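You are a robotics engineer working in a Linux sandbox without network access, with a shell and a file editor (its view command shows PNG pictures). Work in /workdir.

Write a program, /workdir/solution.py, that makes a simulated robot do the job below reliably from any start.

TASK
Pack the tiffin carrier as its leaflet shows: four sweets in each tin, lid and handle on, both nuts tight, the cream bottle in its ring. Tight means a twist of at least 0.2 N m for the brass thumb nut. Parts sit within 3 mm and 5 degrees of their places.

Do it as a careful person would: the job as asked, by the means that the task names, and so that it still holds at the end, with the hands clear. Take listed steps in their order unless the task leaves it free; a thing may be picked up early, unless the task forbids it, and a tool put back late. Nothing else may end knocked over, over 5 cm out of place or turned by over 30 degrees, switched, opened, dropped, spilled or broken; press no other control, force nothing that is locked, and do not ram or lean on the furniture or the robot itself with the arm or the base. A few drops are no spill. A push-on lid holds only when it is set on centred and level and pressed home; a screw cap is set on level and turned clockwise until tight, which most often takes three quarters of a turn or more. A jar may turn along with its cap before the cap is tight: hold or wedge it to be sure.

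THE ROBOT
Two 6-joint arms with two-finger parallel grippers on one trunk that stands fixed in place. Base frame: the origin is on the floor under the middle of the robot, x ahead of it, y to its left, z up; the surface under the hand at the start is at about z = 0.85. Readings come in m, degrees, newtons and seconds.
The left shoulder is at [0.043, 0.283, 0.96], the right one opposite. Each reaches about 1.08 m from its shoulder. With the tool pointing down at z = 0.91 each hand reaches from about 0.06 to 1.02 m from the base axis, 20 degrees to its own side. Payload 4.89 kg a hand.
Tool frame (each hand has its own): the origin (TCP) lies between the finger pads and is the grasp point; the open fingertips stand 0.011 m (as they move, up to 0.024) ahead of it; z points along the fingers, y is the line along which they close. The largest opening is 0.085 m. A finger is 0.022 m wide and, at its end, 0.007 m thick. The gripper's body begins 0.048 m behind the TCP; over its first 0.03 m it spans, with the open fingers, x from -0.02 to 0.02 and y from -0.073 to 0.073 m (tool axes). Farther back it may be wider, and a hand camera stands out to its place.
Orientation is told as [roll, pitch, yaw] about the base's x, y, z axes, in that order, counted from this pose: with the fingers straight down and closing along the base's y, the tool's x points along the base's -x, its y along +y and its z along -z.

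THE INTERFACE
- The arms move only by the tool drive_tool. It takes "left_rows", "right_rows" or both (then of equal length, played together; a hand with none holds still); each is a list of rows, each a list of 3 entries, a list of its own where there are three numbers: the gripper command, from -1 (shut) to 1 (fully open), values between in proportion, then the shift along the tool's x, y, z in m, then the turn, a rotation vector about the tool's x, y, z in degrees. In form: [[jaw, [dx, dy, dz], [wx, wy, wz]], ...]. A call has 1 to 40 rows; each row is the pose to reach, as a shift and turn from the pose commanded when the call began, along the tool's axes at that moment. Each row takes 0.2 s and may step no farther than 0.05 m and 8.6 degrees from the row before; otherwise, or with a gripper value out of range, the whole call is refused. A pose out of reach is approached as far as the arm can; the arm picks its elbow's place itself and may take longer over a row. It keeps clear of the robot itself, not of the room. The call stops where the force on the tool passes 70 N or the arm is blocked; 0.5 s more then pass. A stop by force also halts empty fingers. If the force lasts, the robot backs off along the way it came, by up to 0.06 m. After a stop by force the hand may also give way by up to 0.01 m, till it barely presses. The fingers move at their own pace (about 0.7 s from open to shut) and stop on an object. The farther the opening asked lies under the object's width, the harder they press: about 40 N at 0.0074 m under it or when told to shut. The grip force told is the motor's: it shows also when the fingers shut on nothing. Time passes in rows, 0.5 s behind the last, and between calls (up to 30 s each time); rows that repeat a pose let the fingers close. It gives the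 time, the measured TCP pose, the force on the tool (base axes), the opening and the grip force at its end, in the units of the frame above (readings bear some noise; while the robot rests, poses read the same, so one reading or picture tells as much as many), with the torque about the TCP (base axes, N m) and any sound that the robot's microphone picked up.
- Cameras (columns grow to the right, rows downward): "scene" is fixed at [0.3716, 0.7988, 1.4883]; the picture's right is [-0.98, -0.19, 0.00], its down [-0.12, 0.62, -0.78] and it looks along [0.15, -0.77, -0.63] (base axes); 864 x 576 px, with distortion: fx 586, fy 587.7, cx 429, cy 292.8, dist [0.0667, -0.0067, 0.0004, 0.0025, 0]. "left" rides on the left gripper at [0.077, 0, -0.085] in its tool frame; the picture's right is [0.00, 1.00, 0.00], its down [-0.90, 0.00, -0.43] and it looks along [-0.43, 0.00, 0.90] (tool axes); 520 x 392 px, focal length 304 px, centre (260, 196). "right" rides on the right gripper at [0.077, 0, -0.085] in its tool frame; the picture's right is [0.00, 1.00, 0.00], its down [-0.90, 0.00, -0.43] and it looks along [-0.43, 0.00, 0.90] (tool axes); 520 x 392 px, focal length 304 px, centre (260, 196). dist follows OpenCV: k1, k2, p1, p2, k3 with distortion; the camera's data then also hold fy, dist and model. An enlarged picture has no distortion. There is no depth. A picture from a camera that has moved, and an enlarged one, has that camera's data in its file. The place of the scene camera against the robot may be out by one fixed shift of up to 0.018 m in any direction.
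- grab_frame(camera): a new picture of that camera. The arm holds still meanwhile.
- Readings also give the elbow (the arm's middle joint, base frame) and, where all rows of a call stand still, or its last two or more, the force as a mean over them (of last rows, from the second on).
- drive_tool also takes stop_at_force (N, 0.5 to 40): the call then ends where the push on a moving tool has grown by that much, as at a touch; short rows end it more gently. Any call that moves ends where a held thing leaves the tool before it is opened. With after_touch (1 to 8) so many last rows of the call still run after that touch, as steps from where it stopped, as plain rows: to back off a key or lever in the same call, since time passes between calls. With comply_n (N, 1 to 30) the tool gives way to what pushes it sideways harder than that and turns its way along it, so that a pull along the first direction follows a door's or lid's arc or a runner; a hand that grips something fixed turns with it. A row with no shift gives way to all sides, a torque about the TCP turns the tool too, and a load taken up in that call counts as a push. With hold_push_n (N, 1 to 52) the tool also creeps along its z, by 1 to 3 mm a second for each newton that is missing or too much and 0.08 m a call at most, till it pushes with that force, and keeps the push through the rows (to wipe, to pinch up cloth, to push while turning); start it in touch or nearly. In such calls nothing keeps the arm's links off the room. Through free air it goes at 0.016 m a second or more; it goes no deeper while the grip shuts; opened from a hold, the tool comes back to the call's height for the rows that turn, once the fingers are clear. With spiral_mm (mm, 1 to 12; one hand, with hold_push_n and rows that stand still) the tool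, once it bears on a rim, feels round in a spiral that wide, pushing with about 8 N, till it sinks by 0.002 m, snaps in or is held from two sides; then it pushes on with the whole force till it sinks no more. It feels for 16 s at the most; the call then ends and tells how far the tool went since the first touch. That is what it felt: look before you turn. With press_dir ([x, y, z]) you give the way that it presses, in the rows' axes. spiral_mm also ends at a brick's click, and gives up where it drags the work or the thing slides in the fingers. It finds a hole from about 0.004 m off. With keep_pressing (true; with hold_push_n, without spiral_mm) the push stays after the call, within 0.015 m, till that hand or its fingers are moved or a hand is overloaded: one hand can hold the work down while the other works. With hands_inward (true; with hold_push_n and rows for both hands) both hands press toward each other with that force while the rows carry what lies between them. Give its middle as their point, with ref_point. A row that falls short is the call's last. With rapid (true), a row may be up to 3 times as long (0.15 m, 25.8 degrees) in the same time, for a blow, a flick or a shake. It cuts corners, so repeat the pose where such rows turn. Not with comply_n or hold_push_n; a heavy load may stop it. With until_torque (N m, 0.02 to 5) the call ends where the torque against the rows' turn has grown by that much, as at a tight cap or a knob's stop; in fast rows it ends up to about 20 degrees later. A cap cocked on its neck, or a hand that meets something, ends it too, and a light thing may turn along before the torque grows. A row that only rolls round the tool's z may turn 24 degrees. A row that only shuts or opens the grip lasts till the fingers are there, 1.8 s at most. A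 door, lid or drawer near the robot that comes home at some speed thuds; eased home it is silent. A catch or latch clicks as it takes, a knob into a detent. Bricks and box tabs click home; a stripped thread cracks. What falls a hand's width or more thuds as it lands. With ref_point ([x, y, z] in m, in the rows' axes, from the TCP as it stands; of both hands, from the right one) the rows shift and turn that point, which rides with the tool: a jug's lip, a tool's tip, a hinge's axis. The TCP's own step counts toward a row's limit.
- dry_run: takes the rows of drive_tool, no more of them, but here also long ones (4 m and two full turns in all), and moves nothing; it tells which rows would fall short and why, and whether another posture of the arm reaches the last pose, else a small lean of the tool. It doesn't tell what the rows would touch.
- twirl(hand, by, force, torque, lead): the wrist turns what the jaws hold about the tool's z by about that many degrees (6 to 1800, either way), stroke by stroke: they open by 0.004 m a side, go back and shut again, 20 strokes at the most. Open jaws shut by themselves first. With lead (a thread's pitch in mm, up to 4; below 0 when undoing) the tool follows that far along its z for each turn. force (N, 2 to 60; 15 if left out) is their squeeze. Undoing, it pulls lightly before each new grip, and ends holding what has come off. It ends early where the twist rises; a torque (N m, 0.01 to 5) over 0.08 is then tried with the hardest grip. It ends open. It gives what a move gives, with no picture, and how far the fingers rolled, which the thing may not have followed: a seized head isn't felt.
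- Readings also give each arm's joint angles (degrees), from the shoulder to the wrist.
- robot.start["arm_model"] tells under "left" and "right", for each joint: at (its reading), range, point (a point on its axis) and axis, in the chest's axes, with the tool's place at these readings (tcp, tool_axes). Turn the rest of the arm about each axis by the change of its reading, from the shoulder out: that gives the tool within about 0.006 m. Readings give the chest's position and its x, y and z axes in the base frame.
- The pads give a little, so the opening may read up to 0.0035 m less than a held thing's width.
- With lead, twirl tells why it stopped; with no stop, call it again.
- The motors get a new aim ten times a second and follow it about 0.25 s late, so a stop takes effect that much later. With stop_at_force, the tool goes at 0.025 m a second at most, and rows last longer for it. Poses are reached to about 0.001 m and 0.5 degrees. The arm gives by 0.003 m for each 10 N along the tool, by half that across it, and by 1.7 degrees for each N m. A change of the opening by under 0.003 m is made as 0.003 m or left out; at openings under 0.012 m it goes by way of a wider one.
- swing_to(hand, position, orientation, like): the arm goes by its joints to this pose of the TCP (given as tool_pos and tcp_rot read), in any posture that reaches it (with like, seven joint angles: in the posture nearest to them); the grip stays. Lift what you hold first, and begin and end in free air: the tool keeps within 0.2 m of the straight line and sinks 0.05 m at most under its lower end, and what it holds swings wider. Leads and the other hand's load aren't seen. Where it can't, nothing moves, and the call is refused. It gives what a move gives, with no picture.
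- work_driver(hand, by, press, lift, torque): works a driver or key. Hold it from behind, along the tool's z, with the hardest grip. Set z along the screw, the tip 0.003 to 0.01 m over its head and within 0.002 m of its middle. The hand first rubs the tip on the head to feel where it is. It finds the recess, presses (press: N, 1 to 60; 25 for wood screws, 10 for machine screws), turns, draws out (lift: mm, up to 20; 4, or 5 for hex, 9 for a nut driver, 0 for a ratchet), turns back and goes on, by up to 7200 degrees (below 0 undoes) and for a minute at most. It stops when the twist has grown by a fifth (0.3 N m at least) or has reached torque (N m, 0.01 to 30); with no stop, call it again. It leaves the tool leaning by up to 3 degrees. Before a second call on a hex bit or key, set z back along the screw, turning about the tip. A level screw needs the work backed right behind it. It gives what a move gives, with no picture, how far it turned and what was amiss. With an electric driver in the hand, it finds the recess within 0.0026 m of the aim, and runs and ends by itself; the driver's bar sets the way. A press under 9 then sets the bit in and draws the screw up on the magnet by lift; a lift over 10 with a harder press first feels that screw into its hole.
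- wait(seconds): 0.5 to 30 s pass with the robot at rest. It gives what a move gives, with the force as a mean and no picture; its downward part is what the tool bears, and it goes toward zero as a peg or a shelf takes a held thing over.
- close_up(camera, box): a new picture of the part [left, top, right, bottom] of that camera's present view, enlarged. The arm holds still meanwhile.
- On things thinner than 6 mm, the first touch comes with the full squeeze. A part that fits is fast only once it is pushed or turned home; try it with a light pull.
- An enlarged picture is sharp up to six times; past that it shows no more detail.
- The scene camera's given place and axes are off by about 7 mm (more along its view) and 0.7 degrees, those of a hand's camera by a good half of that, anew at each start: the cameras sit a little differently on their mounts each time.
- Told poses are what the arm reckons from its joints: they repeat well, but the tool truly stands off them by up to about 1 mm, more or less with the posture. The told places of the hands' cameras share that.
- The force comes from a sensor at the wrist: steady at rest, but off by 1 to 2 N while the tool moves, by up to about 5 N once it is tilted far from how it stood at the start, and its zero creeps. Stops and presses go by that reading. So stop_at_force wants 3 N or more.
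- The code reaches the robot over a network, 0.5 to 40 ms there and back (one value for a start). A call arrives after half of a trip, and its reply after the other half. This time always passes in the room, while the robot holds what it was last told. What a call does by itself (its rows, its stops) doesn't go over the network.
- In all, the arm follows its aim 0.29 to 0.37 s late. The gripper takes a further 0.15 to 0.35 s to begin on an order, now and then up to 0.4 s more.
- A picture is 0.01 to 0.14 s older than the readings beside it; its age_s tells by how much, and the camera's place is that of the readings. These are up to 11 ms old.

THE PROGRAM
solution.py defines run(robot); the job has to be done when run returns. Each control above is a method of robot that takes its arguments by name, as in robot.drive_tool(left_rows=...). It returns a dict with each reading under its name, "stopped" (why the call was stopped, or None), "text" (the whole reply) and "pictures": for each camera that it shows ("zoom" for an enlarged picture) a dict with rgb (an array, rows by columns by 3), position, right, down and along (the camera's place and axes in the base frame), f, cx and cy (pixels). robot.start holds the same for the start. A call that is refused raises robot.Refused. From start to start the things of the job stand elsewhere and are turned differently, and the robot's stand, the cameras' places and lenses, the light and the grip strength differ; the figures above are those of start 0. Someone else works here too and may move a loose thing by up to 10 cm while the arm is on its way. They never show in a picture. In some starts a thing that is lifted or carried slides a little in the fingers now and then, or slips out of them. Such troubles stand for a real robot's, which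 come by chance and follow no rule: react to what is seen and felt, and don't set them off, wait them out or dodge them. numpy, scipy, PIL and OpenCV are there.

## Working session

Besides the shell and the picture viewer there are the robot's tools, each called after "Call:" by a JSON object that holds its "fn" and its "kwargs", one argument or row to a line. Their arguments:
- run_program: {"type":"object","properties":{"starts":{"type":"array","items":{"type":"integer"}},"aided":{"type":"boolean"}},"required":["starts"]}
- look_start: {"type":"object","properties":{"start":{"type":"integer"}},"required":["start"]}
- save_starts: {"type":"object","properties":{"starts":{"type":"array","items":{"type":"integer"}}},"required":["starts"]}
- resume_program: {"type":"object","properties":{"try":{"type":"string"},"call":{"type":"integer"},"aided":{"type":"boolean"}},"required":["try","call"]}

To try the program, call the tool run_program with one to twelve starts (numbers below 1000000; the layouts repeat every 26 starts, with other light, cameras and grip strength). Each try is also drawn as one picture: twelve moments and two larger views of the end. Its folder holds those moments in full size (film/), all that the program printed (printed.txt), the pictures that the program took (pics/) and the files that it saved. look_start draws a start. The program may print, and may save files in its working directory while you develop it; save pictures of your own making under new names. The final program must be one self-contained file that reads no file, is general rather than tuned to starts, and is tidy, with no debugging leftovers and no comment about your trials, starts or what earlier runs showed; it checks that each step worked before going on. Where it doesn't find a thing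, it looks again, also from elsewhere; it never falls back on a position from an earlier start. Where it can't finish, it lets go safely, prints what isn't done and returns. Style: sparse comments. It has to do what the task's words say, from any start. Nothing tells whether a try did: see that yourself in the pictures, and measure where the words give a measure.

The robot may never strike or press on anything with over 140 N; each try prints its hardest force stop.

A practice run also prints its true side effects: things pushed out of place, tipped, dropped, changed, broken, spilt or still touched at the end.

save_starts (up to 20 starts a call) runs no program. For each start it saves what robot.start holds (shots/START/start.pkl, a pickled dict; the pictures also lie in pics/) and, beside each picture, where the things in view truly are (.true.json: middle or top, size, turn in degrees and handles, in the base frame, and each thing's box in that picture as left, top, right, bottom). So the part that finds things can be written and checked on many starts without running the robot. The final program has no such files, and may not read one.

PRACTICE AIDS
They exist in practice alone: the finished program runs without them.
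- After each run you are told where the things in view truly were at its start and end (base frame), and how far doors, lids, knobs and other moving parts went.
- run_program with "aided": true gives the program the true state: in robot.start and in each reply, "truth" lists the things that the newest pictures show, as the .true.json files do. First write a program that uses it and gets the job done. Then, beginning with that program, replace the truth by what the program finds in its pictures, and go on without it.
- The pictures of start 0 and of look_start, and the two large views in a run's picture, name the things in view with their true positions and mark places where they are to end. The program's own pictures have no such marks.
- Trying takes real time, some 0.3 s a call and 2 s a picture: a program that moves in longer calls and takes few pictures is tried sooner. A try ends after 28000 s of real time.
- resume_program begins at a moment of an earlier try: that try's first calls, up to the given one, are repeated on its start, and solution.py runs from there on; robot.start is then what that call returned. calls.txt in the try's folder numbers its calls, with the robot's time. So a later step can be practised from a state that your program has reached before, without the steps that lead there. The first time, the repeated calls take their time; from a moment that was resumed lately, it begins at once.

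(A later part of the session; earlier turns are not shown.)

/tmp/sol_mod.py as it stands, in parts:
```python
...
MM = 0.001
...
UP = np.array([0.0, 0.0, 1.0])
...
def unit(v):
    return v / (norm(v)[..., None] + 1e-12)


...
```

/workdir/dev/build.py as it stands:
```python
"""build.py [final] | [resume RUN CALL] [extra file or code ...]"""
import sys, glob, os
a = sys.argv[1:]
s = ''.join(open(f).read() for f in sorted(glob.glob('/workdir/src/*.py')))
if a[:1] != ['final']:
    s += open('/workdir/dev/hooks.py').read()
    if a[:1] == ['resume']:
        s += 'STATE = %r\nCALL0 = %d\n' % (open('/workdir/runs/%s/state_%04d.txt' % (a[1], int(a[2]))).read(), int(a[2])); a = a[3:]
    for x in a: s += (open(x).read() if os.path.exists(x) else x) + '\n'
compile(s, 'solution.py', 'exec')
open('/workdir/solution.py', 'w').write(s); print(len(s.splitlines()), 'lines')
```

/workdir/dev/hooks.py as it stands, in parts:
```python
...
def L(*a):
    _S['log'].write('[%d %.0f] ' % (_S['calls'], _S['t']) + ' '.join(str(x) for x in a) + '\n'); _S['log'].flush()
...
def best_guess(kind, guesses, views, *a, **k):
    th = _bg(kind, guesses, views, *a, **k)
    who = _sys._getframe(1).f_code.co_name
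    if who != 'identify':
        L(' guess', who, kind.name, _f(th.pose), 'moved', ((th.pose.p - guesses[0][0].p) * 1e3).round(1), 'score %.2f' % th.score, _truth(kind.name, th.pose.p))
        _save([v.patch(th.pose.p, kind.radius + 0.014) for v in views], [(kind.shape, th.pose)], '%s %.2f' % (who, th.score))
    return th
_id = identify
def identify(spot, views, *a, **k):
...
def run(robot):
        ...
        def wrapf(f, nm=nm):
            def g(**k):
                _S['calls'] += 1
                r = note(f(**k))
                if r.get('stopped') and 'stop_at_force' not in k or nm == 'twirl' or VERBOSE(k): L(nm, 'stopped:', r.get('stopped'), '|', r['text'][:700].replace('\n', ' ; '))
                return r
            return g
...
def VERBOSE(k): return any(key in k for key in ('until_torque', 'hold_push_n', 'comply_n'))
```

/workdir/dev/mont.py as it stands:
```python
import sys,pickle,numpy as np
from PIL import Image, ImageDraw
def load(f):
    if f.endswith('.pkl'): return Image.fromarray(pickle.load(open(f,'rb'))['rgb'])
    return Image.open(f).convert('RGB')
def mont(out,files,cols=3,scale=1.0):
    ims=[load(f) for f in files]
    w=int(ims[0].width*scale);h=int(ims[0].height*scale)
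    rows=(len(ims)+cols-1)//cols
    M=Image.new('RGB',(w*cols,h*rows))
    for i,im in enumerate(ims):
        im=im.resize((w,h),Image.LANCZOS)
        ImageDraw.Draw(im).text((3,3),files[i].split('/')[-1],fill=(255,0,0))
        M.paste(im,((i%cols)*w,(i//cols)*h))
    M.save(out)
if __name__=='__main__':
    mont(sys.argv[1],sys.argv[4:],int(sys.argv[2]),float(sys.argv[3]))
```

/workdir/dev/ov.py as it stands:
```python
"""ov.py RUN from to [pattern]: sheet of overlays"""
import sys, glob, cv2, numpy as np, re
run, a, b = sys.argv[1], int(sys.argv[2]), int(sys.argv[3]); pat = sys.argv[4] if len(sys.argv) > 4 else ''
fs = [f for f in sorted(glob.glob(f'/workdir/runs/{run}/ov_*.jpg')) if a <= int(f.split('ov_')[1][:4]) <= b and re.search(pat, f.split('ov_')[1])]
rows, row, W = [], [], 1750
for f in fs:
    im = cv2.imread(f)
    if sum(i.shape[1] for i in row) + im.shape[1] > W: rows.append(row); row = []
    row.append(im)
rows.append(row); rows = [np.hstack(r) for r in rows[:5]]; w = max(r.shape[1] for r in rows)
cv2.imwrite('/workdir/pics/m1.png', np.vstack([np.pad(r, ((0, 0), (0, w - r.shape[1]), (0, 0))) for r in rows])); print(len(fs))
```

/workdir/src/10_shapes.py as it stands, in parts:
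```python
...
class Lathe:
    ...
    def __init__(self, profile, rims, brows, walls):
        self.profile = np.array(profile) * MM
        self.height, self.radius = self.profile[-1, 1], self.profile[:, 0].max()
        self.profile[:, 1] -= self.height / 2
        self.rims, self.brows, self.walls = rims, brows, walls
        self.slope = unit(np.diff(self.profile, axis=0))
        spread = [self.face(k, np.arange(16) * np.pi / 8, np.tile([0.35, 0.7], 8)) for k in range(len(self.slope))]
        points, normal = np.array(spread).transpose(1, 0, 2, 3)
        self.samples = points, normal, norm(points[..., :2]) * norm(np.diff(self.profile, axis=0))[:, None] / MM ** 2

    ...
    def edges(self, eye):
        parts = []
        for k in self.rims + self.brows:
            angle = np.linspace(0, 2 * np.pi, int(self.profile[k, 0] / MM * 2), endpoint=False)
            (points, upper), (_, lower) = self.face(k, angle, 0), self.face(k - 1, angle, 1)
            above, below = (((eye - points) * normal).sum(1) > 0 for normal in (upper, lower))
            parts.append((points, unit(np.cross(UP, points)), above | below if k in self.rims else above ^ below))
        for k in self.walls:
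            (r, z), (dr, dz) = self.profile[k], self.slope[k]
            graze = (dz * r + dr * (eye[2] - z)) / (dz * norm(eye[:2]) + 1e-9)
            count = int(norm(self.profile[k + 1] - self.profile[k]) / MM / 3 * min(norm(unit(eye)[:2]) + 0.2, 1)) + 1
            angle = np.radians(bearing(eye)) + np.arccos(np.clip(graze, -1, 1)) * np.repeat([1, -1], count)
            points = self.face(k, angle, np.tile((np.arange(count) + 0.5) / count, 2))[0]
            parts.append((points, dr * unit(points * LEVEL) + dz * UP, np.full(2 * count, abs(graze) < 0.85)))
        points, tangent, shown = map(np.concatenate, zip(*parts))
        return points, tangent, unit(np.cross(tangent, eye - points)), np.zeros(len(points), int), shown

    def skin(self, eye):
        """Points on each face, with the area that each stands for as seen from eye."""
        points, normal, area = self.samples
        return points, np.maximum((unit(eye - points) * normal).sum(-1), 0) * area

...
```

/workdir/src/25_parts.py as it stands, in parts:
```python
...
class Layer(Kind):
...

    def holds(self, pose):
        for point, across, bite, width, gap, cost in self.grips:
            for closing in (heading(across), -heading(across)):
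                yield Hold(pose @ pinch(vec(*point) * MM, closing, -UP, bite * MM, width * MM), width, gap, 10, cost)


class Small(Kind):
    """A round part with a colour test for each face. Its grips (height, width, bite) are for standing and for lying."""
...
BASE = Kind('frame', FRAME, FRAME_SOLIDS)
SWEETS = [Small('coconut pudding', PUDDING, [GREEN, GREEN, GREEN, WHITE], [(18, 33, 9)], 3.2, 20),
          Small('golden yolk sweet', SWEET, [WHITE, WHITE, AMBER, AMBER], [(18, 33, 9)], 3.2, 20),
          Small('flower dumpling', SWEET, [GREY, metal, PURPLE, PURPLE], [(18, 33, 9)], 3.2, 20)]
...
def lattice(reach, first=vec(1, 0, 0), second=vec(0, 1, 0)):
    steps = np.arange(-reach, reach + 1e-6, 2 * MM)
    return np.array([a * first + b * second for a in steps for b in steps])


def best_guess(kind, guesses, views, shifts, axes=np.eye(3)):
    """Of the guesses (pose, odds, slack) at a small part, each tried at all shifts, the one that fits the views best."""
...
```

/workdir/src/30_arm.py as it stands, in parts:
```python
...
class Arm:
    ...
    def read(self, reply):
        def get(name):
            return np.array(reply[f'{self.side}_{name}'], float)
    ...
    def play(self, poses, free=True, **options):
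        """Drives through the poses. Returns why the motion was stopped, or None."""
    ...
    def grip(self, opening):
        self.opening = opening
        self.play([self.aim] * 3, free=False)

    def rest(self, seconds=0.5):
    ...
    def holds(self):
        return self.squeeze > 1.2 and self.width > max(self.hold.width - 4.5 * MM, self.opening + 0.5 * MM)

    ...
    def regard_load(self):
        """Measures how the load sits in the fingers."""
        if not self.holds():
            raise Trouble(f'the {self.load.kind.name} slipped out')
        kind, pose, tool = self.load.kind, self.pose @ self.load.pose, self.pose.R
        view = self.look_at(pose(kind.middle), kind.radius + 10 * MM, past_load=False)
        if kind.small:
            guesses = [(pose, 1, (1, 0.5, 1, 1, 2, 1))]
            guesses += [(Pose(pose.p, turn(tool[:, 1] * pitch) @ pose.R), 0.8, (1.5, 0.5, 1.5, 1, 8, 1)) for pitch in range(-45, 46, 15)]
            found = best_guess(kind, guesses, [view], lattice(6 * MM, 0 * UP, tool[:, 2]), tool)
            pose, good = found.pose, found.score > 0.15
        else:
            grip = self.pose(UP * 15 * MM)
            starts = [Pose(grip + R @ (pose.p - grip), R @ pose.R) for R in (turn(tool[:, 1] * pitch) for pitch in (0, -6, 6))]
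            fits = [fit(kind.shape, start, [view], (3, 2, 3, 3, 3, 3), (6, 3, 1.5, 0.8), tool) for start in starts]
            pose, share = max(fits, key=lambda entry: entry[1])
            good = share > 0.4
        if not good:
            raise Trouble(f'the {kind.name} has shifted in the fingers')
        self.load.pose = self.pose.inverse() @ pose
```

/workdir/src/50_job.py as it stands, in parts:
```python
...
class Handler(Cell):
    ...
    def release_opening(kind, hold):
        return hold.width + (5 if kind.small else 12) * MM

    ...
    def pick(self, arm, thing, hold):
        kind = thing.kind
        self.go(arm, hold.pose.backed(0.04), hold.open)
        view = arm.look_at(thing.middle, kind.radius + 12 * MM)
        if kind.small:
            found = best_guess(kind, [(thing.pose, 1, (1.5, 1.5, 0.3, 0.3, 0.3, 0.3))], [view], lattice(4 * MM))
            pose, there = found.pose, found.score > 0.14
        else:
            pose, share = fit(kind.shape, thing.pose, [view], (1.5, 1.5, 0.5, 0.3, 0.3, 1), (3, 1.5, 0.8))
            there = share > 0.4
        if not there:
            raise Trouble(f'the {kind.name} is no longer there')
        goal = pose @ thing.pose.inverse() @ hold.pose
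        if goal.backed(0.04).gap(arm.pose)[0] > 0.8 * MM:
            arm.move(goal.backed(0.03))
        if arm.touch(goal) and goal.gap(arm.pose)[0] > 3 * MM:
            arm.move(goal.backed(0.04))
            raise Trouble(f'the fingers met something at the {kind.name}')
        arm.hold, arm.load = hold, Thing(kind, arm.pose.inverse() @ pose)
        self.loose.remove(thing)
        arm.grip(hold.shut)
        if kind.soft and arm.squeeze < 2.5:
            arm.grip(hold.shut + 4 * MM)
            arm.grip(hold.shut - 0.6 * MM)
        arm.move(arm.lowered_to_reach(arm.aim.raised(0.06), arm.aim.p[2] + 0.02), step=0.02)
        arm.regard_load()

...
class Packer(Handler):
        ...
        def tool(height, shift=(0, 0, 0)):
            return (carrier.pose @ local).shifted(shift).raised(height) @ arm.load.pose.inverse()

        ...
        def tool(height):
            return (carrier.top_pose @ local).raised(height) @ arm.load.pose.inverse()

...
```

```bash
cd /workdir; for r in 006_start0 007_start0 008_start0 010_start0; do echo == $r; head -c 1800 runs/$r/printed.txt; done; grep 'held thing' runs/016_start26/log.txt | cut -c1-900; python3 dev/ov.py 016_start26 129 170
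```

```text
== 006_start0
85 0.0851
55 0.0551
36 0.036
10 0.0099
36 0.036
go 31.3 [0.7 0.6 0.5] [-0.1, -0.1, 0.0]
go 32.2 [-0.1 -0.5  0.5] [-0.1, -0.3, 0.0]
go 33.1 [-0.2  0.4 -0.5] [0.3, 0.3, 0.0]
step [0.0003, 0, 0] [-0.1  0.   0.1]
step [0.0003, 0, 0] [1.3 0.  0.1]
step [0, 0.0005, 0] [-0.1  0.   0.1]
step [0, -0.0005, 0] [0. 0. 0.]
step [0, 0, 0.001] [0.  0.1 0.9]
85 0.0851 [0.5297, -0.0301, 0.8686] [-0.2, -0.5, 1.1] stopped in row 16 (right hand): the force on the tool changed by as much as was asked; the commanded pose now lies on the row's line, as far along as the tool got 44.0
60 0.0604 [0.5304, -0.0298, 0.8769] [0.4, 0.0, 0.5] stopped in row 12 (right hand): the force on the tool changed by as much as was asked; the commanded pose now lies on the row's line, as far along as the tool got 49.6
45 0.0452 [0.5302, -0.0297, 0.8795] [0.0, -0.3, 1.0] stopped in row 10 (right hand): the force on the tool changed by as much as was asked; the commanded pose now lies on the row's line, as far along as the tool got 54.8
36 0.0363 [0.5302, -0.03, 0.8807] [0.3, 0.2, 0.7] stopped in row 10 (right hand): the force on the tool changed by as much as was asked; the commanded pose now lies on the row's line, as far along as the tool got 60.0
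20 0.0205 [0.5299, -0.0298, 0.8818] [-0.2, -0.1, 1.1] stopped in row 9 (right hand): the force on the tool changed by as much as was asked; the commanded pose now lies on the row's line, as far along as the tool got 64.9
5 0.005 [0.5298, -0.0301, 0.882] [0.3, -0.4, 1.1] stopped in row 9 (right hand): the force on the tool changed by as much as was asked; the commanded pose now lies on the row's line, as far along as the tool got 69.9
['time: 69.9', 'left_tool_pos: [0.5009, 0.35, 1.1509]', 'left_tcp_rot: [0.1, -0.2, -0.1]'] ut the tool's z of: [140.0, -200.0]
chest pos== 007_start0
arrive [-0.4  0.1  0.4] [-0.07  0.12  0.14]
down10 [-0.6  0.   0. ] [-0.06  0.11  0.11]
down10 [-0.7  0.  -0.2] [-0.06  0.11  0.11]
down10 [0.  0.1 0.5] [-0.06  0.11  0.11]
from [0.01, 0, 0] [-0.5  0.   0.1] [-0.06  0.12  0.11]
from [-0.01, 0, 0] [-0.6 -0.4  0.4] [-0.07  0.12  0.11]
from [0, 0.01, 0] [ 0.  -0.1  0.3] [-0.06  0.11  0.11]
from [0, -0.01, 0] [-0.1 -0.1  0.2] [-0.07  0.12  0.12]
from [0.002, 0, 0] [-0.1 -0.2  0.3] [-0.07  0.12  0.11]
from [-0.002, 0, 0] [ 0.2 -0.1  0.2] [-0.07  0.12  0.11]
x 0.3 [0.2 0.  0.2] [-0.07  0.12  0.11]
x 0.6 [0.2 0.  0.2] [-0.07  0.12  0.11]
x 0.9 [0.9 0.2 0.2] [-0.06  0.13  0.11]
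x 1.2 [0.9 0.2 0.2] [-0.06  0.12  0.11]
x 1.5 [0.9 0.2 0.2] [-0.06  0.12  0.11]
x 1.8 [0.9 0.3 0.2] [-0.06  0.12  0.11]
x 2.1 [2.1 0.2 0.1] [-0.07  0.12  0.11]
x 2.4 [2.  0.3 0.1] [-0.06  0.11  0.11]
back [-0.1 -0.1  0.2] [-0.07  0.14  0.11]
yaw 0.15 [-0.1 -0.1  0.1] [-0.08  0.14  0.11]
yaw 0.30 [-0.1 -0.1  0.1] [-0.08  0.14  0.11]
yaw 0.45 [-0.1 -0.1  0.2] [-0.08  0.12  0.61]
yaw 0.60 [-0.1 -0.1  0.2] [-0.08  0.13  0.6 ]
yaw 0.75 [-0.1 -0.1  0.2] [-0.08  0.13  0.6 ]
yaw 0.90 [-0.1 -0.1  0.2] [-0.08  0.12  0.6 ]
back [-0.1 -0.1  0.2] [-0.07  0.1   0.09]
z -3 [ 0.  -0.1 -3. ] [-0.07  0.13  0.11]
z -6 [-0.1  0.  -5.7] [-0.07  0.13  0.1 ]
z -9 [-0.2 -0.1 -8.7] [-0.07  0.12  0.12]
z -12 [ -0.2   0.  -11.7] [-0.07  0.11  0.11]
z -15 [ -0.1   0.  -14.6] [-0.06  0.12  0.12]
long hold [-0.1 -0.1  0.1] [-0.07  0.11  0.1 ]
wait [-0.1 -0.1  0. ] [-0.07  0.11  0.1 ]
== 008_start0
== 010_start0
32 (0.0323, 0.3) (0.0323, 0.3) 0.0323 0.1 [ 0.3 -0.4 -0.4] [ 0.05  0.04 -0.01]
31 (0.0317, 0.1) (0.0317, 0.1) 0.0317 0.1 [ 0.2  0.1 -0.2] [ 0.    0.03 -0.02]
30 (0.032, 5.1) (0.032, 4.9) 0.032 4.9 [-0.1 -0.1 -0.7] [ 0.02 -0.03 -0.02]
28 (0.032, 15.1) (0.032, 14.9) 0.032 14.8 [-0.1 -0.4 -0.7] [ 0.06 -0.02 -0.02]
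25 (0.0327, 30.7) (0.0327, 31.1) 0.0327 31.0 [-0.2 -0.1 -0.9] [ 0.02 -0.05 -0.01]
0 (0.0116, 40.0) (0.0116, 40.1) 0.0116 39.8 [ 0.2  0.1 -0.9] [ 0.    0.01 -0.01]
[167 159] drive_tool stopped: stopped in row 3 (right hand): the held thing left the tool; the commanded pose is now the measured one | time: 159.0 ; left_tool_pos: [0.4001, 0.4698, 1.1504] ; left_tcp_rot: [-0.1, 0.1, 0.0] ; left_force: [0.0, -0.3, 0.1] ; left_mean force: [0.13, -0.31, 0.16] ; left_ft_torque: [0.05, 0.0, 0.0] ; left_grip_width: 0.0847 ; left_finger_force: 0.0 ; left_joint angles: [-31.3, -24.0, 0.0, 107.5, 83.4, 89.9, -31.4] ; left_elbow: [-0.0838, 0.324, 1.3481] ; right_tool_pos: [0.5596, -0.1538, 0.8903] ; right_tcp_rot: [0.1, 0.2, 10.1] ; right_force: [-0.1, 0.4, 0.2] ; right_mean force: [0.07, 0.55, 0.45] ; right_ft_torque: [-0.06, 0.0, 0.03] ; right_grip_width: 0.04 ; right_finger_force: 0.1 ; right_joint angles: [14.3, 18.3, 0.0, 107.7, 125.8, 89.8, 4.2] ; right_elbow: [0.188, -0.38, 1.363] ; right joints allow a turn about the tool's z of
16
```

View /workdir/pics/m1.png

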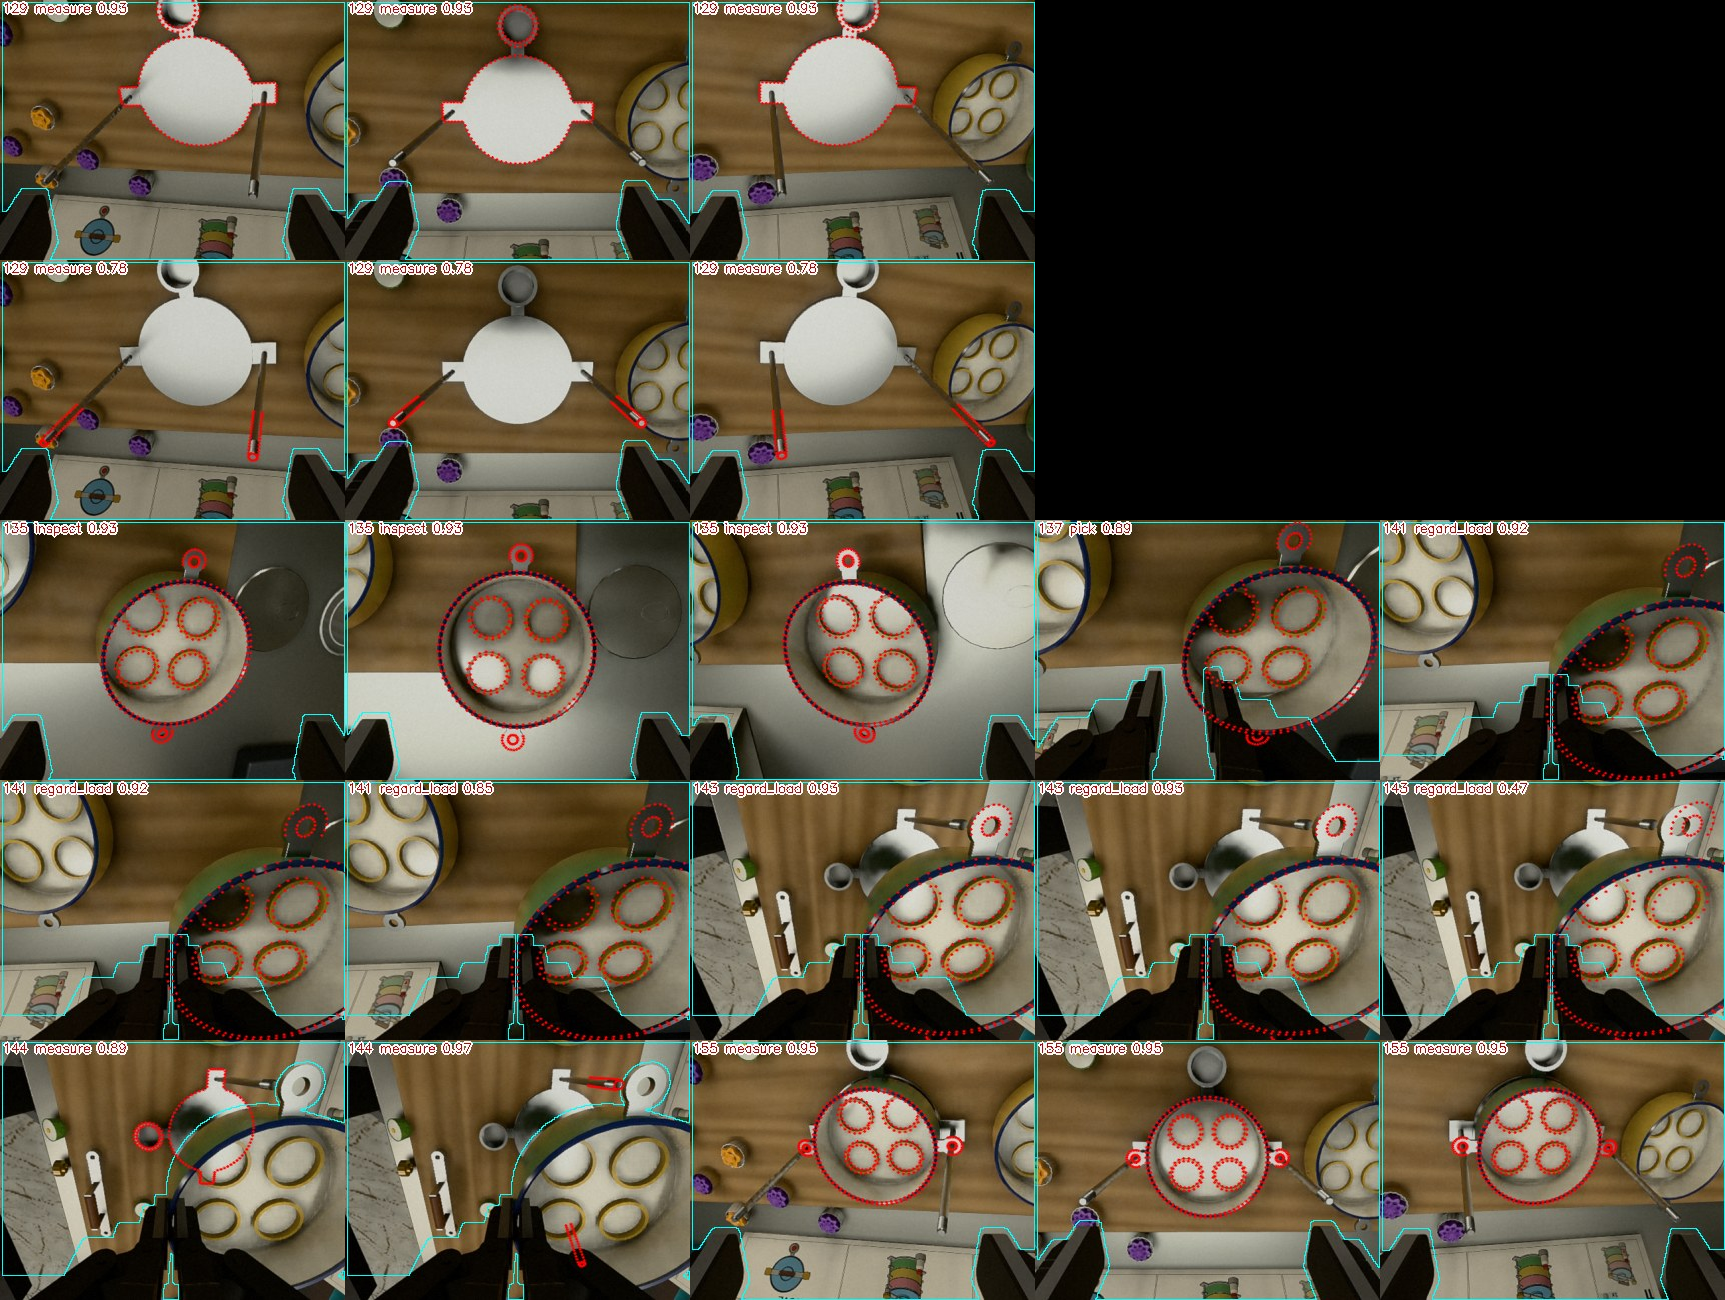

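```bash
cd /workdir; sed -n 163,170p runs/016_start26/calls.txt; cat > dev/exp_g2.py <<'E'
def EXPERIMENT(robot):
    def g(w, n=3):
        r = robot.drive_tool(right_rows=[[w / 42.5 - 1, [0, 0, 0], [0, 0, 0]]] * n)
        L(w, r['stopped'], r['time'], r['right_grip_width'], r['right_finger_force'], r['right_force'])
    def shot(n):
        cv2.imwrite(n + '.png', robot.close_up(camera='right', box=[130, 180, 390, 376])['pictures']['zoom']['rgb'][..., ::-1])
    shot('a')
    for w in (37, 33): g(w)
    for i, w in enumerate((31, 30, 29, 28, 27, 26, 24)):
        g(w); g(w, 5)
        if i in (1, 6): shot('b%d' % i)
        g(36)
    shot('c')
E
python3 dev/build.py dev/exp_g2.py
```

```text
163 153.8 s drive_tool
164 153.8 s close_up
165 154.9 s drive_tool
166 157.1 s drive_tool
167 159.0 s drive_tool
168 160.2 s drive_tool
169 161.9 s drive_tool
170 163.3 s drive_tool
1630 lines
```

Call:
{"fn": "resume_program", "kwargs": {
  "try": "016_start26",
  "call": 166
}}

```text
start 26: the program ran to its end; ended at 194 s after 27 calls; force stops 0; side effects: none; picture: runs/017_start26/film.png
truly, at the start (base frame, m): tiffin frame middle [0.641, -0.02, 0.945], turned -90.0 degrees; green tiffin tin middle [0.745, 0.326, 0.882], turned -3.0 degrees; coconut pudding middle [0.753, -0.393, 0.868], turned 162.0 degrees; coconut pudding middle [0.627, -0.43, 0.864], turned 136.0 degrees; coconut pudding middle [0.558, -0.153, 0.868], turned 10.0 degrees; coconut pudding middle [0.433, -0.014, 0.865], turned -98.0 degrees; yellow tiffin tin middle [0.67, 0.155, 0.882], turned 0.0 degrees; golden yolk sweet middle [0.681, -0.363, 0.871], turned 90.0 degrees; golden yolk sweet middle [0.656, -0.291, 0.871], turned -108.0 degrees; golden yolk sweet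 middle [0.784, -0.245, 0.867], turned -84.0 degrees; golden yolk sweet middle [0.686, -0.214, 0.871], turned 31.0 degrees; pink tiffin tin middle [0.495, -0.359, 0.882], turned 90.0 degrees; flower dumpling middle [0.578, -0.233, 0.871], turned -159.0 degrees; flower dumpling middle [0.728, -0.278, 0.871], turned 89.0 degrees; flower dumpling middle [0.788, -0.104, 0.863], turned -104.0 degrees; flower dumpling middle [0.745, -0.165, 0.871], turned 141.0 degrees
truly, at the end (base frame, m): tiffin frame middle [0.641, -0.02, 0.945], turned -90.0 degrees; green tiffin tin middle [0.665, -0.019, 0.888], turned -90.0 degrees; coconut pudding middle [0.753, -0.393, 0.868], turned 162.0 degrees; coconut pudding middle [0.627, -0.43, 0.864], turned 136.0 degrees; coconut pudding middle [0.558, -0.154, 0.868], turned 10.0 degrees; coconut pudding middle [0.433, -0.014, 0.865], turned -98.0 degrees; yellow tiffin tin middle [0.67, 0.155, 0.882], turned 0.0 degrees; golden yolk sweet middle [0.681, -0.363, 0.871], turned 90.0 degrees; golden yolk sweet middle [0.656, -0.291, 0.871], turned -108.0 degrees; golden yolk sweet middle [0.784, -0.245, 0.867], turned -84.0 degrees; golden yolk sweet middle [0.686, -0.214, 0.871], turned 31.0 degrees; pink tiffin tin middle [0.495, -0.359, 0.882], turned 90.0 degrees; flower dumpling middle [0.578, -0.233, 0.871], turned -159.0 degrees; flower dumpling middle [0.728, -0.278, 0.871], turned 89.0 degrees; flower dumpling middle [0.788, -0.104, 0.863], turned -104.0 degrees; flower dumpling middle [0.745, -0.165, 0.871], turned 141.0 degrees
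```

```bash
cd /workdir/runs/017*; cut -c1-160 log.txt; python3 ../../dev/mont.py ../../pics/m1.png 4 0.8 a.png b1.png b6.png c.png
```

```text
[2 159] 37 None 158.8 0.0372 0.1 [0.0, 0.6, 0.3]
[3 160] 33 None 160.4 0.0332 0.0 [0.2, 1.0, 0.2]
[4 162] 31 None 161.7 0.0308 1.3 [0.4, 0.5, 0.8]
[5 163] 31 None 163.3 0.0308 0.9 [0.1, 0.6, 1.0]
[6 165] 36 None 164.8 0.0363 0.0 [0.2, 0.4, 0.2]
[7 166] 30 None 166.4 0.0304 1.5 [0.0, 0.7, 1.2]
[8 168] 30 None 168.1 0.0304 0.7 [0.1, 0.9, 0.9]
[10 170] 36 None 169.6 0.0361 0.0 [0.1, 0.9, 0.5]
[11 171] 29 None 171.2 0.0299 2.2 [0.2, 0.4, 1.2]
[12 173] 29 None 172.9 0.0299 1.4 [0.1, 0.6, 1.4]
[13 174] 36 None 174.3 0.0363 0.0 [0.4, 0.5, 0.4]
[14 176] 28 None 176.0 0.0288 2.6 [0.1, 0.4, 1.6]
[15 178] 28 None 177.6 0.0288 2.6 [0.1, 0.7, 1.7]
[16 179] 36 None 179.3 0.0363 0.1 [0.4, 0.6, 0.4]
[17 181] 27 None 180.9 0.0288 3.2 [0.0, 0.8, 1.5]
[18 183] 27 None 182.6 0.0288 2.2 [0.6, 0.8, 1.6]
[19 184] 36 None 184.0 0.0361 0.1 [0.2, 0.8, -0.1]
[20 186] 26 None 185.7 0.0279 3.5 [0.1, 0.3, 1.8]
[21 187] 26 None 187.3 0.0279 3.0 [-0.2, 0.5, 1.8]
[22 189] 36 None 189.0 0.0363 0.0 [0.1, 0.7, 0.2]
[23 191] 24 None 190.6 0.0268 5.8 [0.0, 0.5, 2.0]
[24 192] 24 None 192.3 0.0268 5.3 [0.1, 0.6, 2.1]
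[26 194] 36 None 193.9 0.0361 0.0 [0.2, 0.4, 0.0]
[27 194] END
```

View /workdir/pics/m1.png

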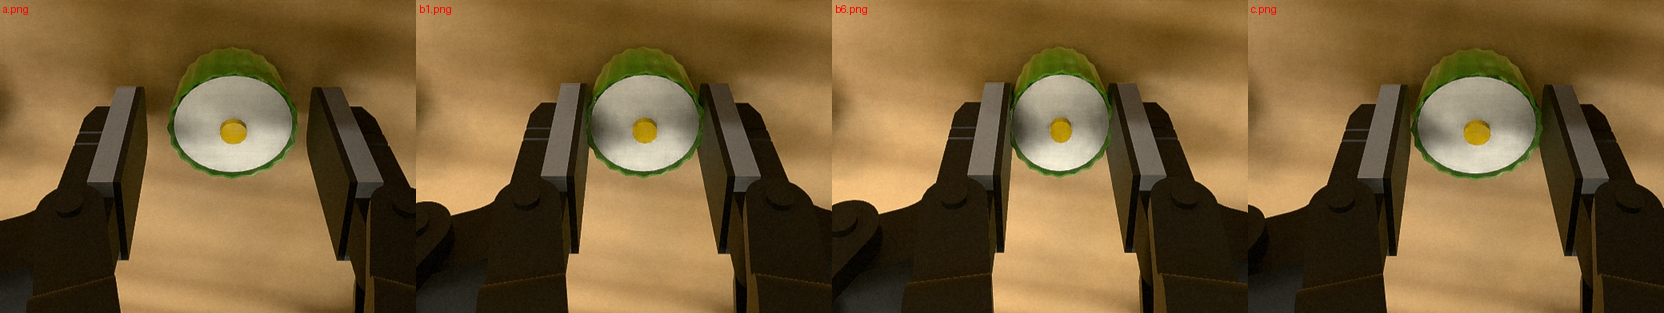

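```bash
cd /workdir; python3 - <<'E'
p='/workdir/src/10_shapes.py'; s=open(p).read()
s=s.replace('''        self.rims, self.brows, self.walls = rims, brows, walls
''','''        self.rims, self.brows, self.walls, self.strain = rims, brows, walls, np.eye(3)
''')
s=s.replace('''        points, tangent, shown = map(np.concatenate, zip(*parts))
        return points, tangent,''','''        points, tangent, shown = map(np.concatenate, zip(*parts))
        points, tangent = points @ self.strain, tangent @ self.strain
        return points, tangent,''')
s=s.replace("        return points, np.maximum((unit(eye","        return points @ self.strain, np.maximum((unit(eye")
open(p,'w').write(s)
p='/workdir/src/25_parts.py'; s=open(p).read()
s=s.replace('''    def holds(self, pose):
        upright, level''','''    def squashed(self, direction, width):
        """This kind as it looks between fingers that are this far apart."""
        kind = copy.copy(self)
        if self.soft:
            kind.shape = copy.copy(self.shape)
            kind.shape.strain = np.eye(3) - np.outer(direction, direction) * np.interp(width / MM, [20, 30.5, 32], [0.42, 0.095, 0])
        return kind

    def holds(self, pose):
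        upright, level''')
s=s.replace("[(18, 33, 9)], 3.2, 20),\n          Small('golden","[(18, 33, 9)], 5.5, 20),\n          Small('golden")
open(p,'w').write(s)
p='/workdir/src/30_arm.py'; s=open(p).read()
s=s.replace('''        self.play([self.aim] * 3, free=False)
''','''        for _ in range(3):
            if not self.play([self.aim] * 3, free=False):
                break
''')
s=s.replace("self.squeeze > 1.2 and self.width > max(self.hold.width - 4.5 * MM, self.opening + 0.5 * MM)","self.squeeze > 0.8 and self.width > self.opening + (0.4 if self.load.kind.soft else 1.2) * MM")
s=s.replace("            found = best_guess(kind, guesses, [view], lattice(6 * MM, 0 * UP, tool[:, 2]), tool)","""            slides = np.outer(np.arange(-4, 11, 2) * MM, tool[:, 2])
            found = best_guess(kind.squashed(tool[:, 1] @ pose.R, self.width), guesses, [view], slides, tool)""")
open(p,'w').write(s)
p='/workdir/src/50_job.py'; s=open(p).read()
s=s.replace('''        if kind.soft and arm.squeeze < 2.5:
            arm.grip(hold.shut + 4 * MM)
            arm.grip(hold.shut - 0.6 * MM)
''','''        if kind.soft and arm.squeeze < 1.8:
            arm.grip(hold.width + 3 * MM)
            arm.grip(hold.shut - 1.5 * MM)
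''')
s=s.replace("return hold.width + (5 if kind.small else 12) * MM","return hold.width + (5 if kind.small else 12) * MM")
open(p,'w').write(s)
p='/workdir/dev/hooks.py'; s=open(p).read()
s=s.replace("[(kind.shape, th.pose)], '%s %.2f' % (who, th.score))\n    return th\n_id","[(kind.shape, th.pose)], '%s %.2f' % (who, th.score))\n    return th\n_id")
s=s.replace("L(nm, 'stopped:', r.get('stopped'), '|', r['text'][:700].replace('\\n', ' ; '))","L(nm, 'stopped:', r.get('stopped'), '|', ' ; '.join(x for x in r['text'].split('\\n') if not any(w in x for w in ('joint', 'elbow', 'chest', 'time:', ('left_' if 'right_rows' in k or k.get('hand') == 'right' else 'right_')))) if nm == 'twirl' or VERBOSE(k) else '')")
open(p,'w').write(s)
E
python3 dev/build.py "MAX_TROUBLES = 1"
```

```text
1629 lines
```

Call:
{"fn": "run_program", "kwargs": {
  "starts": [26,28],
  "aided": true
}}

```text
start 26: the program ran to its end; ended at 264 s after 301 calls; force stops 0; side effects: none; picture: runs/018_start26/film.png
truly, at the start (base frame, m): tiffin frame middle [0.641, -0.02, 0.945], turned -90.0 degrees; green tiffin tin middle [0.745, 0.326, 0.882], turned -3.0 degrees; coconut pudding middle [0.753, -0.393, 0.868], turned 162.0 degrees; coconut pudding middle [0.627, -0.43, 0.864], turned 136.0 degrees; coconut pudding middle [0.558, -0.153, 0.868], turned 10.0 degrees; coconut pudding middle [0.433, -0.014, 0.865], turned -98.0 degrees; yellow tiffin tin middle [0.67, 0.155, 0.882], turned 0.0 degrees; golden yolk sweet middle [0.681, -0.363, 0.871], turned 90.0 degrees; golden yolk sweet middle [0.656, -0.291, 0.871], turned -108.0 degrees; golden yolk sweet middle [0.784, -0.245, 0.867], turned -84.0 degrees; golden yolk sweet middle [0.686, -0.214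, 0.871], turned 31.0 degrees; pink tiffin tin middle [0.495, -0.359, 0.882], turned 90.0 degrees; flower dumpling middle [0.578, -0.233, 0.871], turned -159.0 degrees; flower dumpling middle [0.728, -0.278, 0.871], turned 89.0 degrees; flower dumpling middle [0.788, -0.104, 0.863], turned -104.0 degrees; flower dumpling middle [0.745, -0.165, 0.871], turned 141.0 degrees
truly, at the end (base frame, m): tiffin frame middle [0.652, -0.023, 0.945], turned -90.0 degrees; green tiffin tin middle [0.675, -0.022, 0.888], turned -90.0 degrees; coconut pudding middle [0.697, -0.002, 0.886], turned -134.0 degrees; coconut pudding middle [0.627, -0.43, 0.864], turned 136.0 degrees; coconut pudding middle [0.694, -0.042, 0.887], turned -55.0 degrees; coconut pudding middle [0.433, -0.014, 0.865], turned -98.0 degrees; yellow tiffin tin middle [0.67, 0.155, 0.882], turned 0.0 degrees; golden yolk sweet middle [0.681, -0.363, 0.871], turned 90.0 degrees; golden yolk sweet middle [0.656, -0.291, 0.871], turned -108.0 degrees; golden yolk sweet middle [0.784, -0.245, 0.867], turned -84.0 degrees; golden yolk sweet middle [0.686, -0.214, 0.871], turned 31.0 degrees; pink tiffin tin middle [0.495, -0.359, 0.882], turned 90.0 degrees; flower dumpling middle [0.578, -0.233, 0.871], turned -159.0 degrees; flower dumpling middle [0.728, -0.278, 0.871], turned 89.0 degrees; flower dumpling middle [0.788, -0.104, 0.863], turned -104.0 degrees; flower dumpling middle [0.745, -0.165, 0.871], turned 141.0 degrees
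Trying again: the carrier is not where it was
Trying again: the carrier is not where it was

start 28: the program ran to its end; ended at 39 s after 29 calls; force stops 0; side effects: none; picture: runs/018_start28/film.png
truly, at the start (base frame, m): tiffin frame middle [0.541, -0.12, 0.945], turned -90.0 degrees; green tiffin tin middle [0.591, 0.225, 0.882], turned -95.0 degrees; coconut pudding middle [0.525, -0.448, 0.868], turned 7.0 degrees; coconut pudding middle [0.443, -0.512, 0.868], turned 74.0 degrees; coconut pudding middle [0.524, -0.239, 0.868], turned -102.0 degrees; coconut pudding middle [0.328, -0.078, 0.864], turned -98.0 degrees; yellow tiffin tin middle [0.57, 0.055, 0.882], turned 0.0 degrees; golden yolk sweet middle [0.518, -0.379, 0.871], turned -95.0 degrees; golden yolk sweet middle [0.581, -0.397, 0.871], turned 107.0 degrees; golden yolk sweet middle [0.699, -0.195, 0.865], turned -89.0 degrees; golden yolk sweet middle [0.581, -0.265, 0.871], turned 141.0 degrees; pink tiffin tin middle [0.389, -0.404, 0.882], turned -5.0 degrees; flower dumpling middle [0.543, -0.532, 0.867], turned -83.0 degrees; flower dumpling middle [0.698, -0.4, 0.863], turned -148.0 degrees; flower dumpling middle [0.596, -0.342, 0.871], turned -109.0 degrees; flower dumpling middle [0.645, -0.265, 0.871], turned 141.0 degrees
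truly, at the end (base frame, m): tiffin frame middle [0.541, -0.12, 0.945], turned -90.0 degrees; green tiffin tin middle [0.591, 0.225, 0.882], turned -95.0 degrees; coconut pudding middle [0.525, -0.448, 0.868], turned 7.0 degrees; coconut pudding middle [0.443, -0.512, 0.868], turned 74.0 degrees; coconut pudding middle [0.524, -0.239, 0.868], turned -102.0 degrees; coconut pudding middle [0.328, -0.078, 0.864], turned -98.0 degrees; yellow tiffin tin middle [0.57, 0.055, 0.882], turned 0.0 degrees; golden yolk sweet middle [0.518, -0.379, 0.871], turned -95.0 degrees; golden yolk sweet middle [0.581, -0.397, 0.871], turned 107.0 degrees; golden yolk sweet middle [0.699, -0.195, 0.865], turned -89.0 degrees; golden yolk sweet middle [0.581, -0.265, 0.871], turned 141.0 degrees; pink tiffin tin middle [0.389, -0.404, 0.882], turned -5.0 degrees; flower dumpling middle [0.543, -0.532, 0.867], turned -83.0 degrees; flower dumpling middle [0.698, -0.4, 0.863], turned -148.0 degrees; flower dumpling middle [0.596, -0.342, 0.871], turned -109.0 degrees; flower dumpling middle [0.645, -0.265, 0.871], turned 141.0 degrees
^^^^^^^^^^^^^^^^^^^^^^^^^^^^
  File "solution.py", line 1090, in view_from
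    self.go(arm, pose, None if arm.load else 85 * MM)
    ~~~~~~~^^^^^^^^^^^^^^^^^^^^^^^^^^^^^^^^^^^^^^^^^^
  File "solution.py", line 1070, in go
    self.travel(arm, goal)
    ~~~~~~~~~~~^^^^^^^^^^^
  File "solution.py", line 1084, in travel
    arm.move(*up, *route[1:-1], *over, goal)
    ~~~~~~~~^^^^^^^^^^^^^^^^^^^^^^^^^^^^^^^^
  File "solution.py", line 917, in move
    raise Trouble(f'the {self.side} arm did not arrive ({stopped or "out of reach"})')
<run_path>.Trouble: the right arm did not arrive (out of reach)
```

```bash
cd /workdir/runs/; for d in 018*; do echo $d; grep -e STEP -e TROUBLE -e set_aside -e END -e Error $d/log.txt | cut -c1-150 | tr '\n' '|'; done
```

```text
018_start26
[123 65] === STEP green tin|[156 141] === STEP coconut pudding|[273 200] === STEP coconut pudding|[301 264] END|018_start28
[29 39] TROUBLE in calibrate the right arm did not arrive (out of reach)|[29 39] END|
```

```bash
cd /workdir/runs/018_start26; grep -v -e find_small -e 'fit find' log.txt | sed -n '26,100p' | cut -c1-190; cd /workdir; python3 dev/ov.py 018_start26 160 301
```

```text
[147 123] touch left False left [ 0.1  0.4 -0.1] F [-0.6  0.  -0.7] T [0.01 0.01 0.  ] cpu 0.0
[148 130] touch left True left [-0.4 -0.2  5.8] F [-0.7 -0.7 -1.1] T [ 0.12 -0.01  0.02] cpu 0.0
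[149 132] grip left asked 15.0 width 14.7 squeeze 0.0 cpu 0.0
[156 141]  fit measure (664.8 -19.6 864.1 t0.2 y90.3) moved [-1.  -0.1  0.1] 0.3 share 0.95
[156 141]  fit measure (665.2 -19.4 858.0 t0.0 y90.1) moved [ 0.4  0.2 -0. ] 0.2 share 0.81
[156 141] === STEP coconut pudding
[163 150]  identify inspect coconut pudding (753.5 -393.8 868.0 t0.0 y0.0) score 0.45 err [ 0.5 -0.8 -0. ] tilt 0
[163 150] seek right coconut pudding (753.5 -393.8 868.0 t0.0 y0.0) hold [ 754. -394.  890.] yaw -10 lean [0. 0. 0.] cpu 1.2
[165 154]  guess pick coconut pudding (754.1 -393.6 868.0 t0.0 y0.0) moved [ 0.5  0.2 -0. ] score 0.47 err [ 1.1 -0.6 -0. ] tilt 0
[167 157] touch right False left [ 0.1 -0.1  0.1] F [0.  0.3 0.1] T [-0.05  0.    0.02] cpu 0.0
[168 159] grip right asked 27.5 width 28.8 squeeze 2.7 cpu 0.0
[170 160]  guess regard_load coconut pudding (753.5 -393.7 928.0 t0.8 y0.1) moved [-0.2 -0.3 -0.2] score 0.24 err [ 0.5 -0.7 -0. ] tilt 0
[170 160] regard_load coconut pudding (0.3 -0.4 22.2 t179.1 y169.7) w 28.4 sq 2.5 cpu 0.0
[172 165]  guess regard_load coconut pudding (688.5 5.6 1058.5 t0.3 y60.4) moved [ 0.1 -0.  -0.2] score 0.44 err [0.5 0.6 0.5] tilt 1
[172 165] regard_load coconut pudding (0.2 -0.5 22.4 t179.1 y169.7) w 28.8 sq 3.3 cpu 0.0
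[173 165]  fit measure (664.2 -20.2 864.6 t0.1 y90.4) moved [-0.6 -0.6  0.5] 0.1 share 0.93
[173 165]  fit measure (664.3 -20.2 858.0 t0.0 y90.0) moved [-0.3 -0.2  0. ] 0.1 share 1.00
[175 167]  guess regard_load coconut pudding (687.8 4.4 906.4 t15.3 y60.6) moved [-0.7 -0.2 -1.8] score 0.42 err [-0.2  0.4 -1.6] tilt 1
[175 167] regard_load coconut pudding (0.8 -0.1 24.1 t163.9 y169.3) w 28.8 sq 3.3 cpu 0.0
[176 167]  fit measure (663.9 -20.6 864.5 t0.1 y90.4) moved [-0.3 -0.4 -0.1] 0.0 share 0.92
[176 167]  fit measure (664.0 -20.6 858.0 t0.0 y90.1) moved [0. 0. 0.] 0.0 share 0.00
[178 170] touch right True left [0.2 0.1 1.3] F [0.4 0.2 0.7] T [-0.01  0.03 -0.01] cpu 0.0
[179 172] grip right asked 38.0 width 38.1 squeeze 0.0 cpu 0.0
[184 179]  fit measure (663.9 -20.2 864.5 t0.1 y90.6) moved [-0.1  0.4 -0. ] 0.2 share 0.14
[273 200] survey pink:1.00/0 yell:1.00/0 lid:1.00/0 hand:1.00/1 flow:0.55/0 flow:0.62/0 coco:0.46/0 flow:0.53/0 gold:0.53/20 coco:0.53/22 flow:0.42/0 thum:0.60/0 gold:0.43/0 gold:0.48/0 gold
[273 200] === STEP coconut pudding
[280 237]  identify inspect coconut pudding (558.1 -153.5 868.0 t0.1 y-0.0) score 0.51 err [ 0.1 -0.5  0. ] tilt 0
[280 237] seek right coconut pudding (558.1 -153.5 868.0 t0.1 y-0.0) hold [ 558. -154.  890.] yaw 10 lean [0. 0. 0.] cpu 0.8
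[282 240]  guess pick coconut pudding (558.9 -153.3 868.0 t0.1 y-0.0) moved [ 0.8  0.3 -0. ] score 0.53 err [ 0.9 -0.3 -0. ] tilt 0
[284 244] touch right False left [ 0.2 -0.5  0.2] F [0.  0.9 0.6] T [-0.13 -0.01  0.02] cpu 0.0
[285 245] grip right asked 27.5 width 28.8 squeeze 2.2 cpu 0.0
[287 247]  guess regard_load coconut pudding (559.0 -153.7 928.0 t0.6 y0.1) moved [ 0.3 -0.6 -0. ] score 0.49 err [ 1.   0.3 -0. ] tilt 0
[287 247] regard_load coconut pudding (-0.2 -0.1 22.1 t179.3 y-170.3) w 28.8 sq 2.0 cpu 0.0
[289 251]  guess regard_load coconut pudding (690.0 -31.2 1062.3 t0.6 y-70.9) moved [-0.2  0.2  1.6] score 0.27 err [-0.  -0.2  2.3] tilt 0
[289 251] regard_load coconut pudding (0.1 -0.2 20.5 t178.9 y-170.3) w 28.8 sq 1.6 cpu 0.0
[290 251]  fit measure (670.2 -3.4 864.7 t0.1 y79.0) moved [-0.7 -0.3  0.2] 0.0 share 0.95
[290 251]  fit measure (670.3 -3.5 858.0 t0.0 y78.7) moved [ 0.  -0.1 -0. ] 0.0 share 1.00
[292 253]  guess regard_load coconut pudding (688.9 -31.7 906.3 t16.2 y-71.1) moved [-0.6  0.4 -2.1] score 0.24 err [-0.1 -0.7  0.3] tilt 1
[292 253] regard_load coconut pudding (0.7 -0.5 22.7 t162.7 y-169.9) w 28.8 sq 2.8 cpu 0.0
[293 253]  fit measure (669.8 -3.4 864.4 t0.1 y79.0) moved [-0.5 -0.  -0.3] 0.1 share 0.93
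[293 253]  fit measure (669.9 -3.5 858.0 t0.0 y78.6) moved [0. 0. 0.] 0.0 share 0.00
[295 256] touch right True left [-0.   0.8  2.8] F [-0.3  0.4  0.6] T [-0.14 -0.03  0.  ] cpu 0.0
[296 258] grip right asked 38.0 width 38.5 squeeze 0.1 cpu 0.0
[301 264]  fit measure (670.0 -4.5 864.5 t0.1 y79.0) moved [ 0.3 -1.1  0.1] 0.1 share 0.18
[301 264] exit
[301 264] END
20
```

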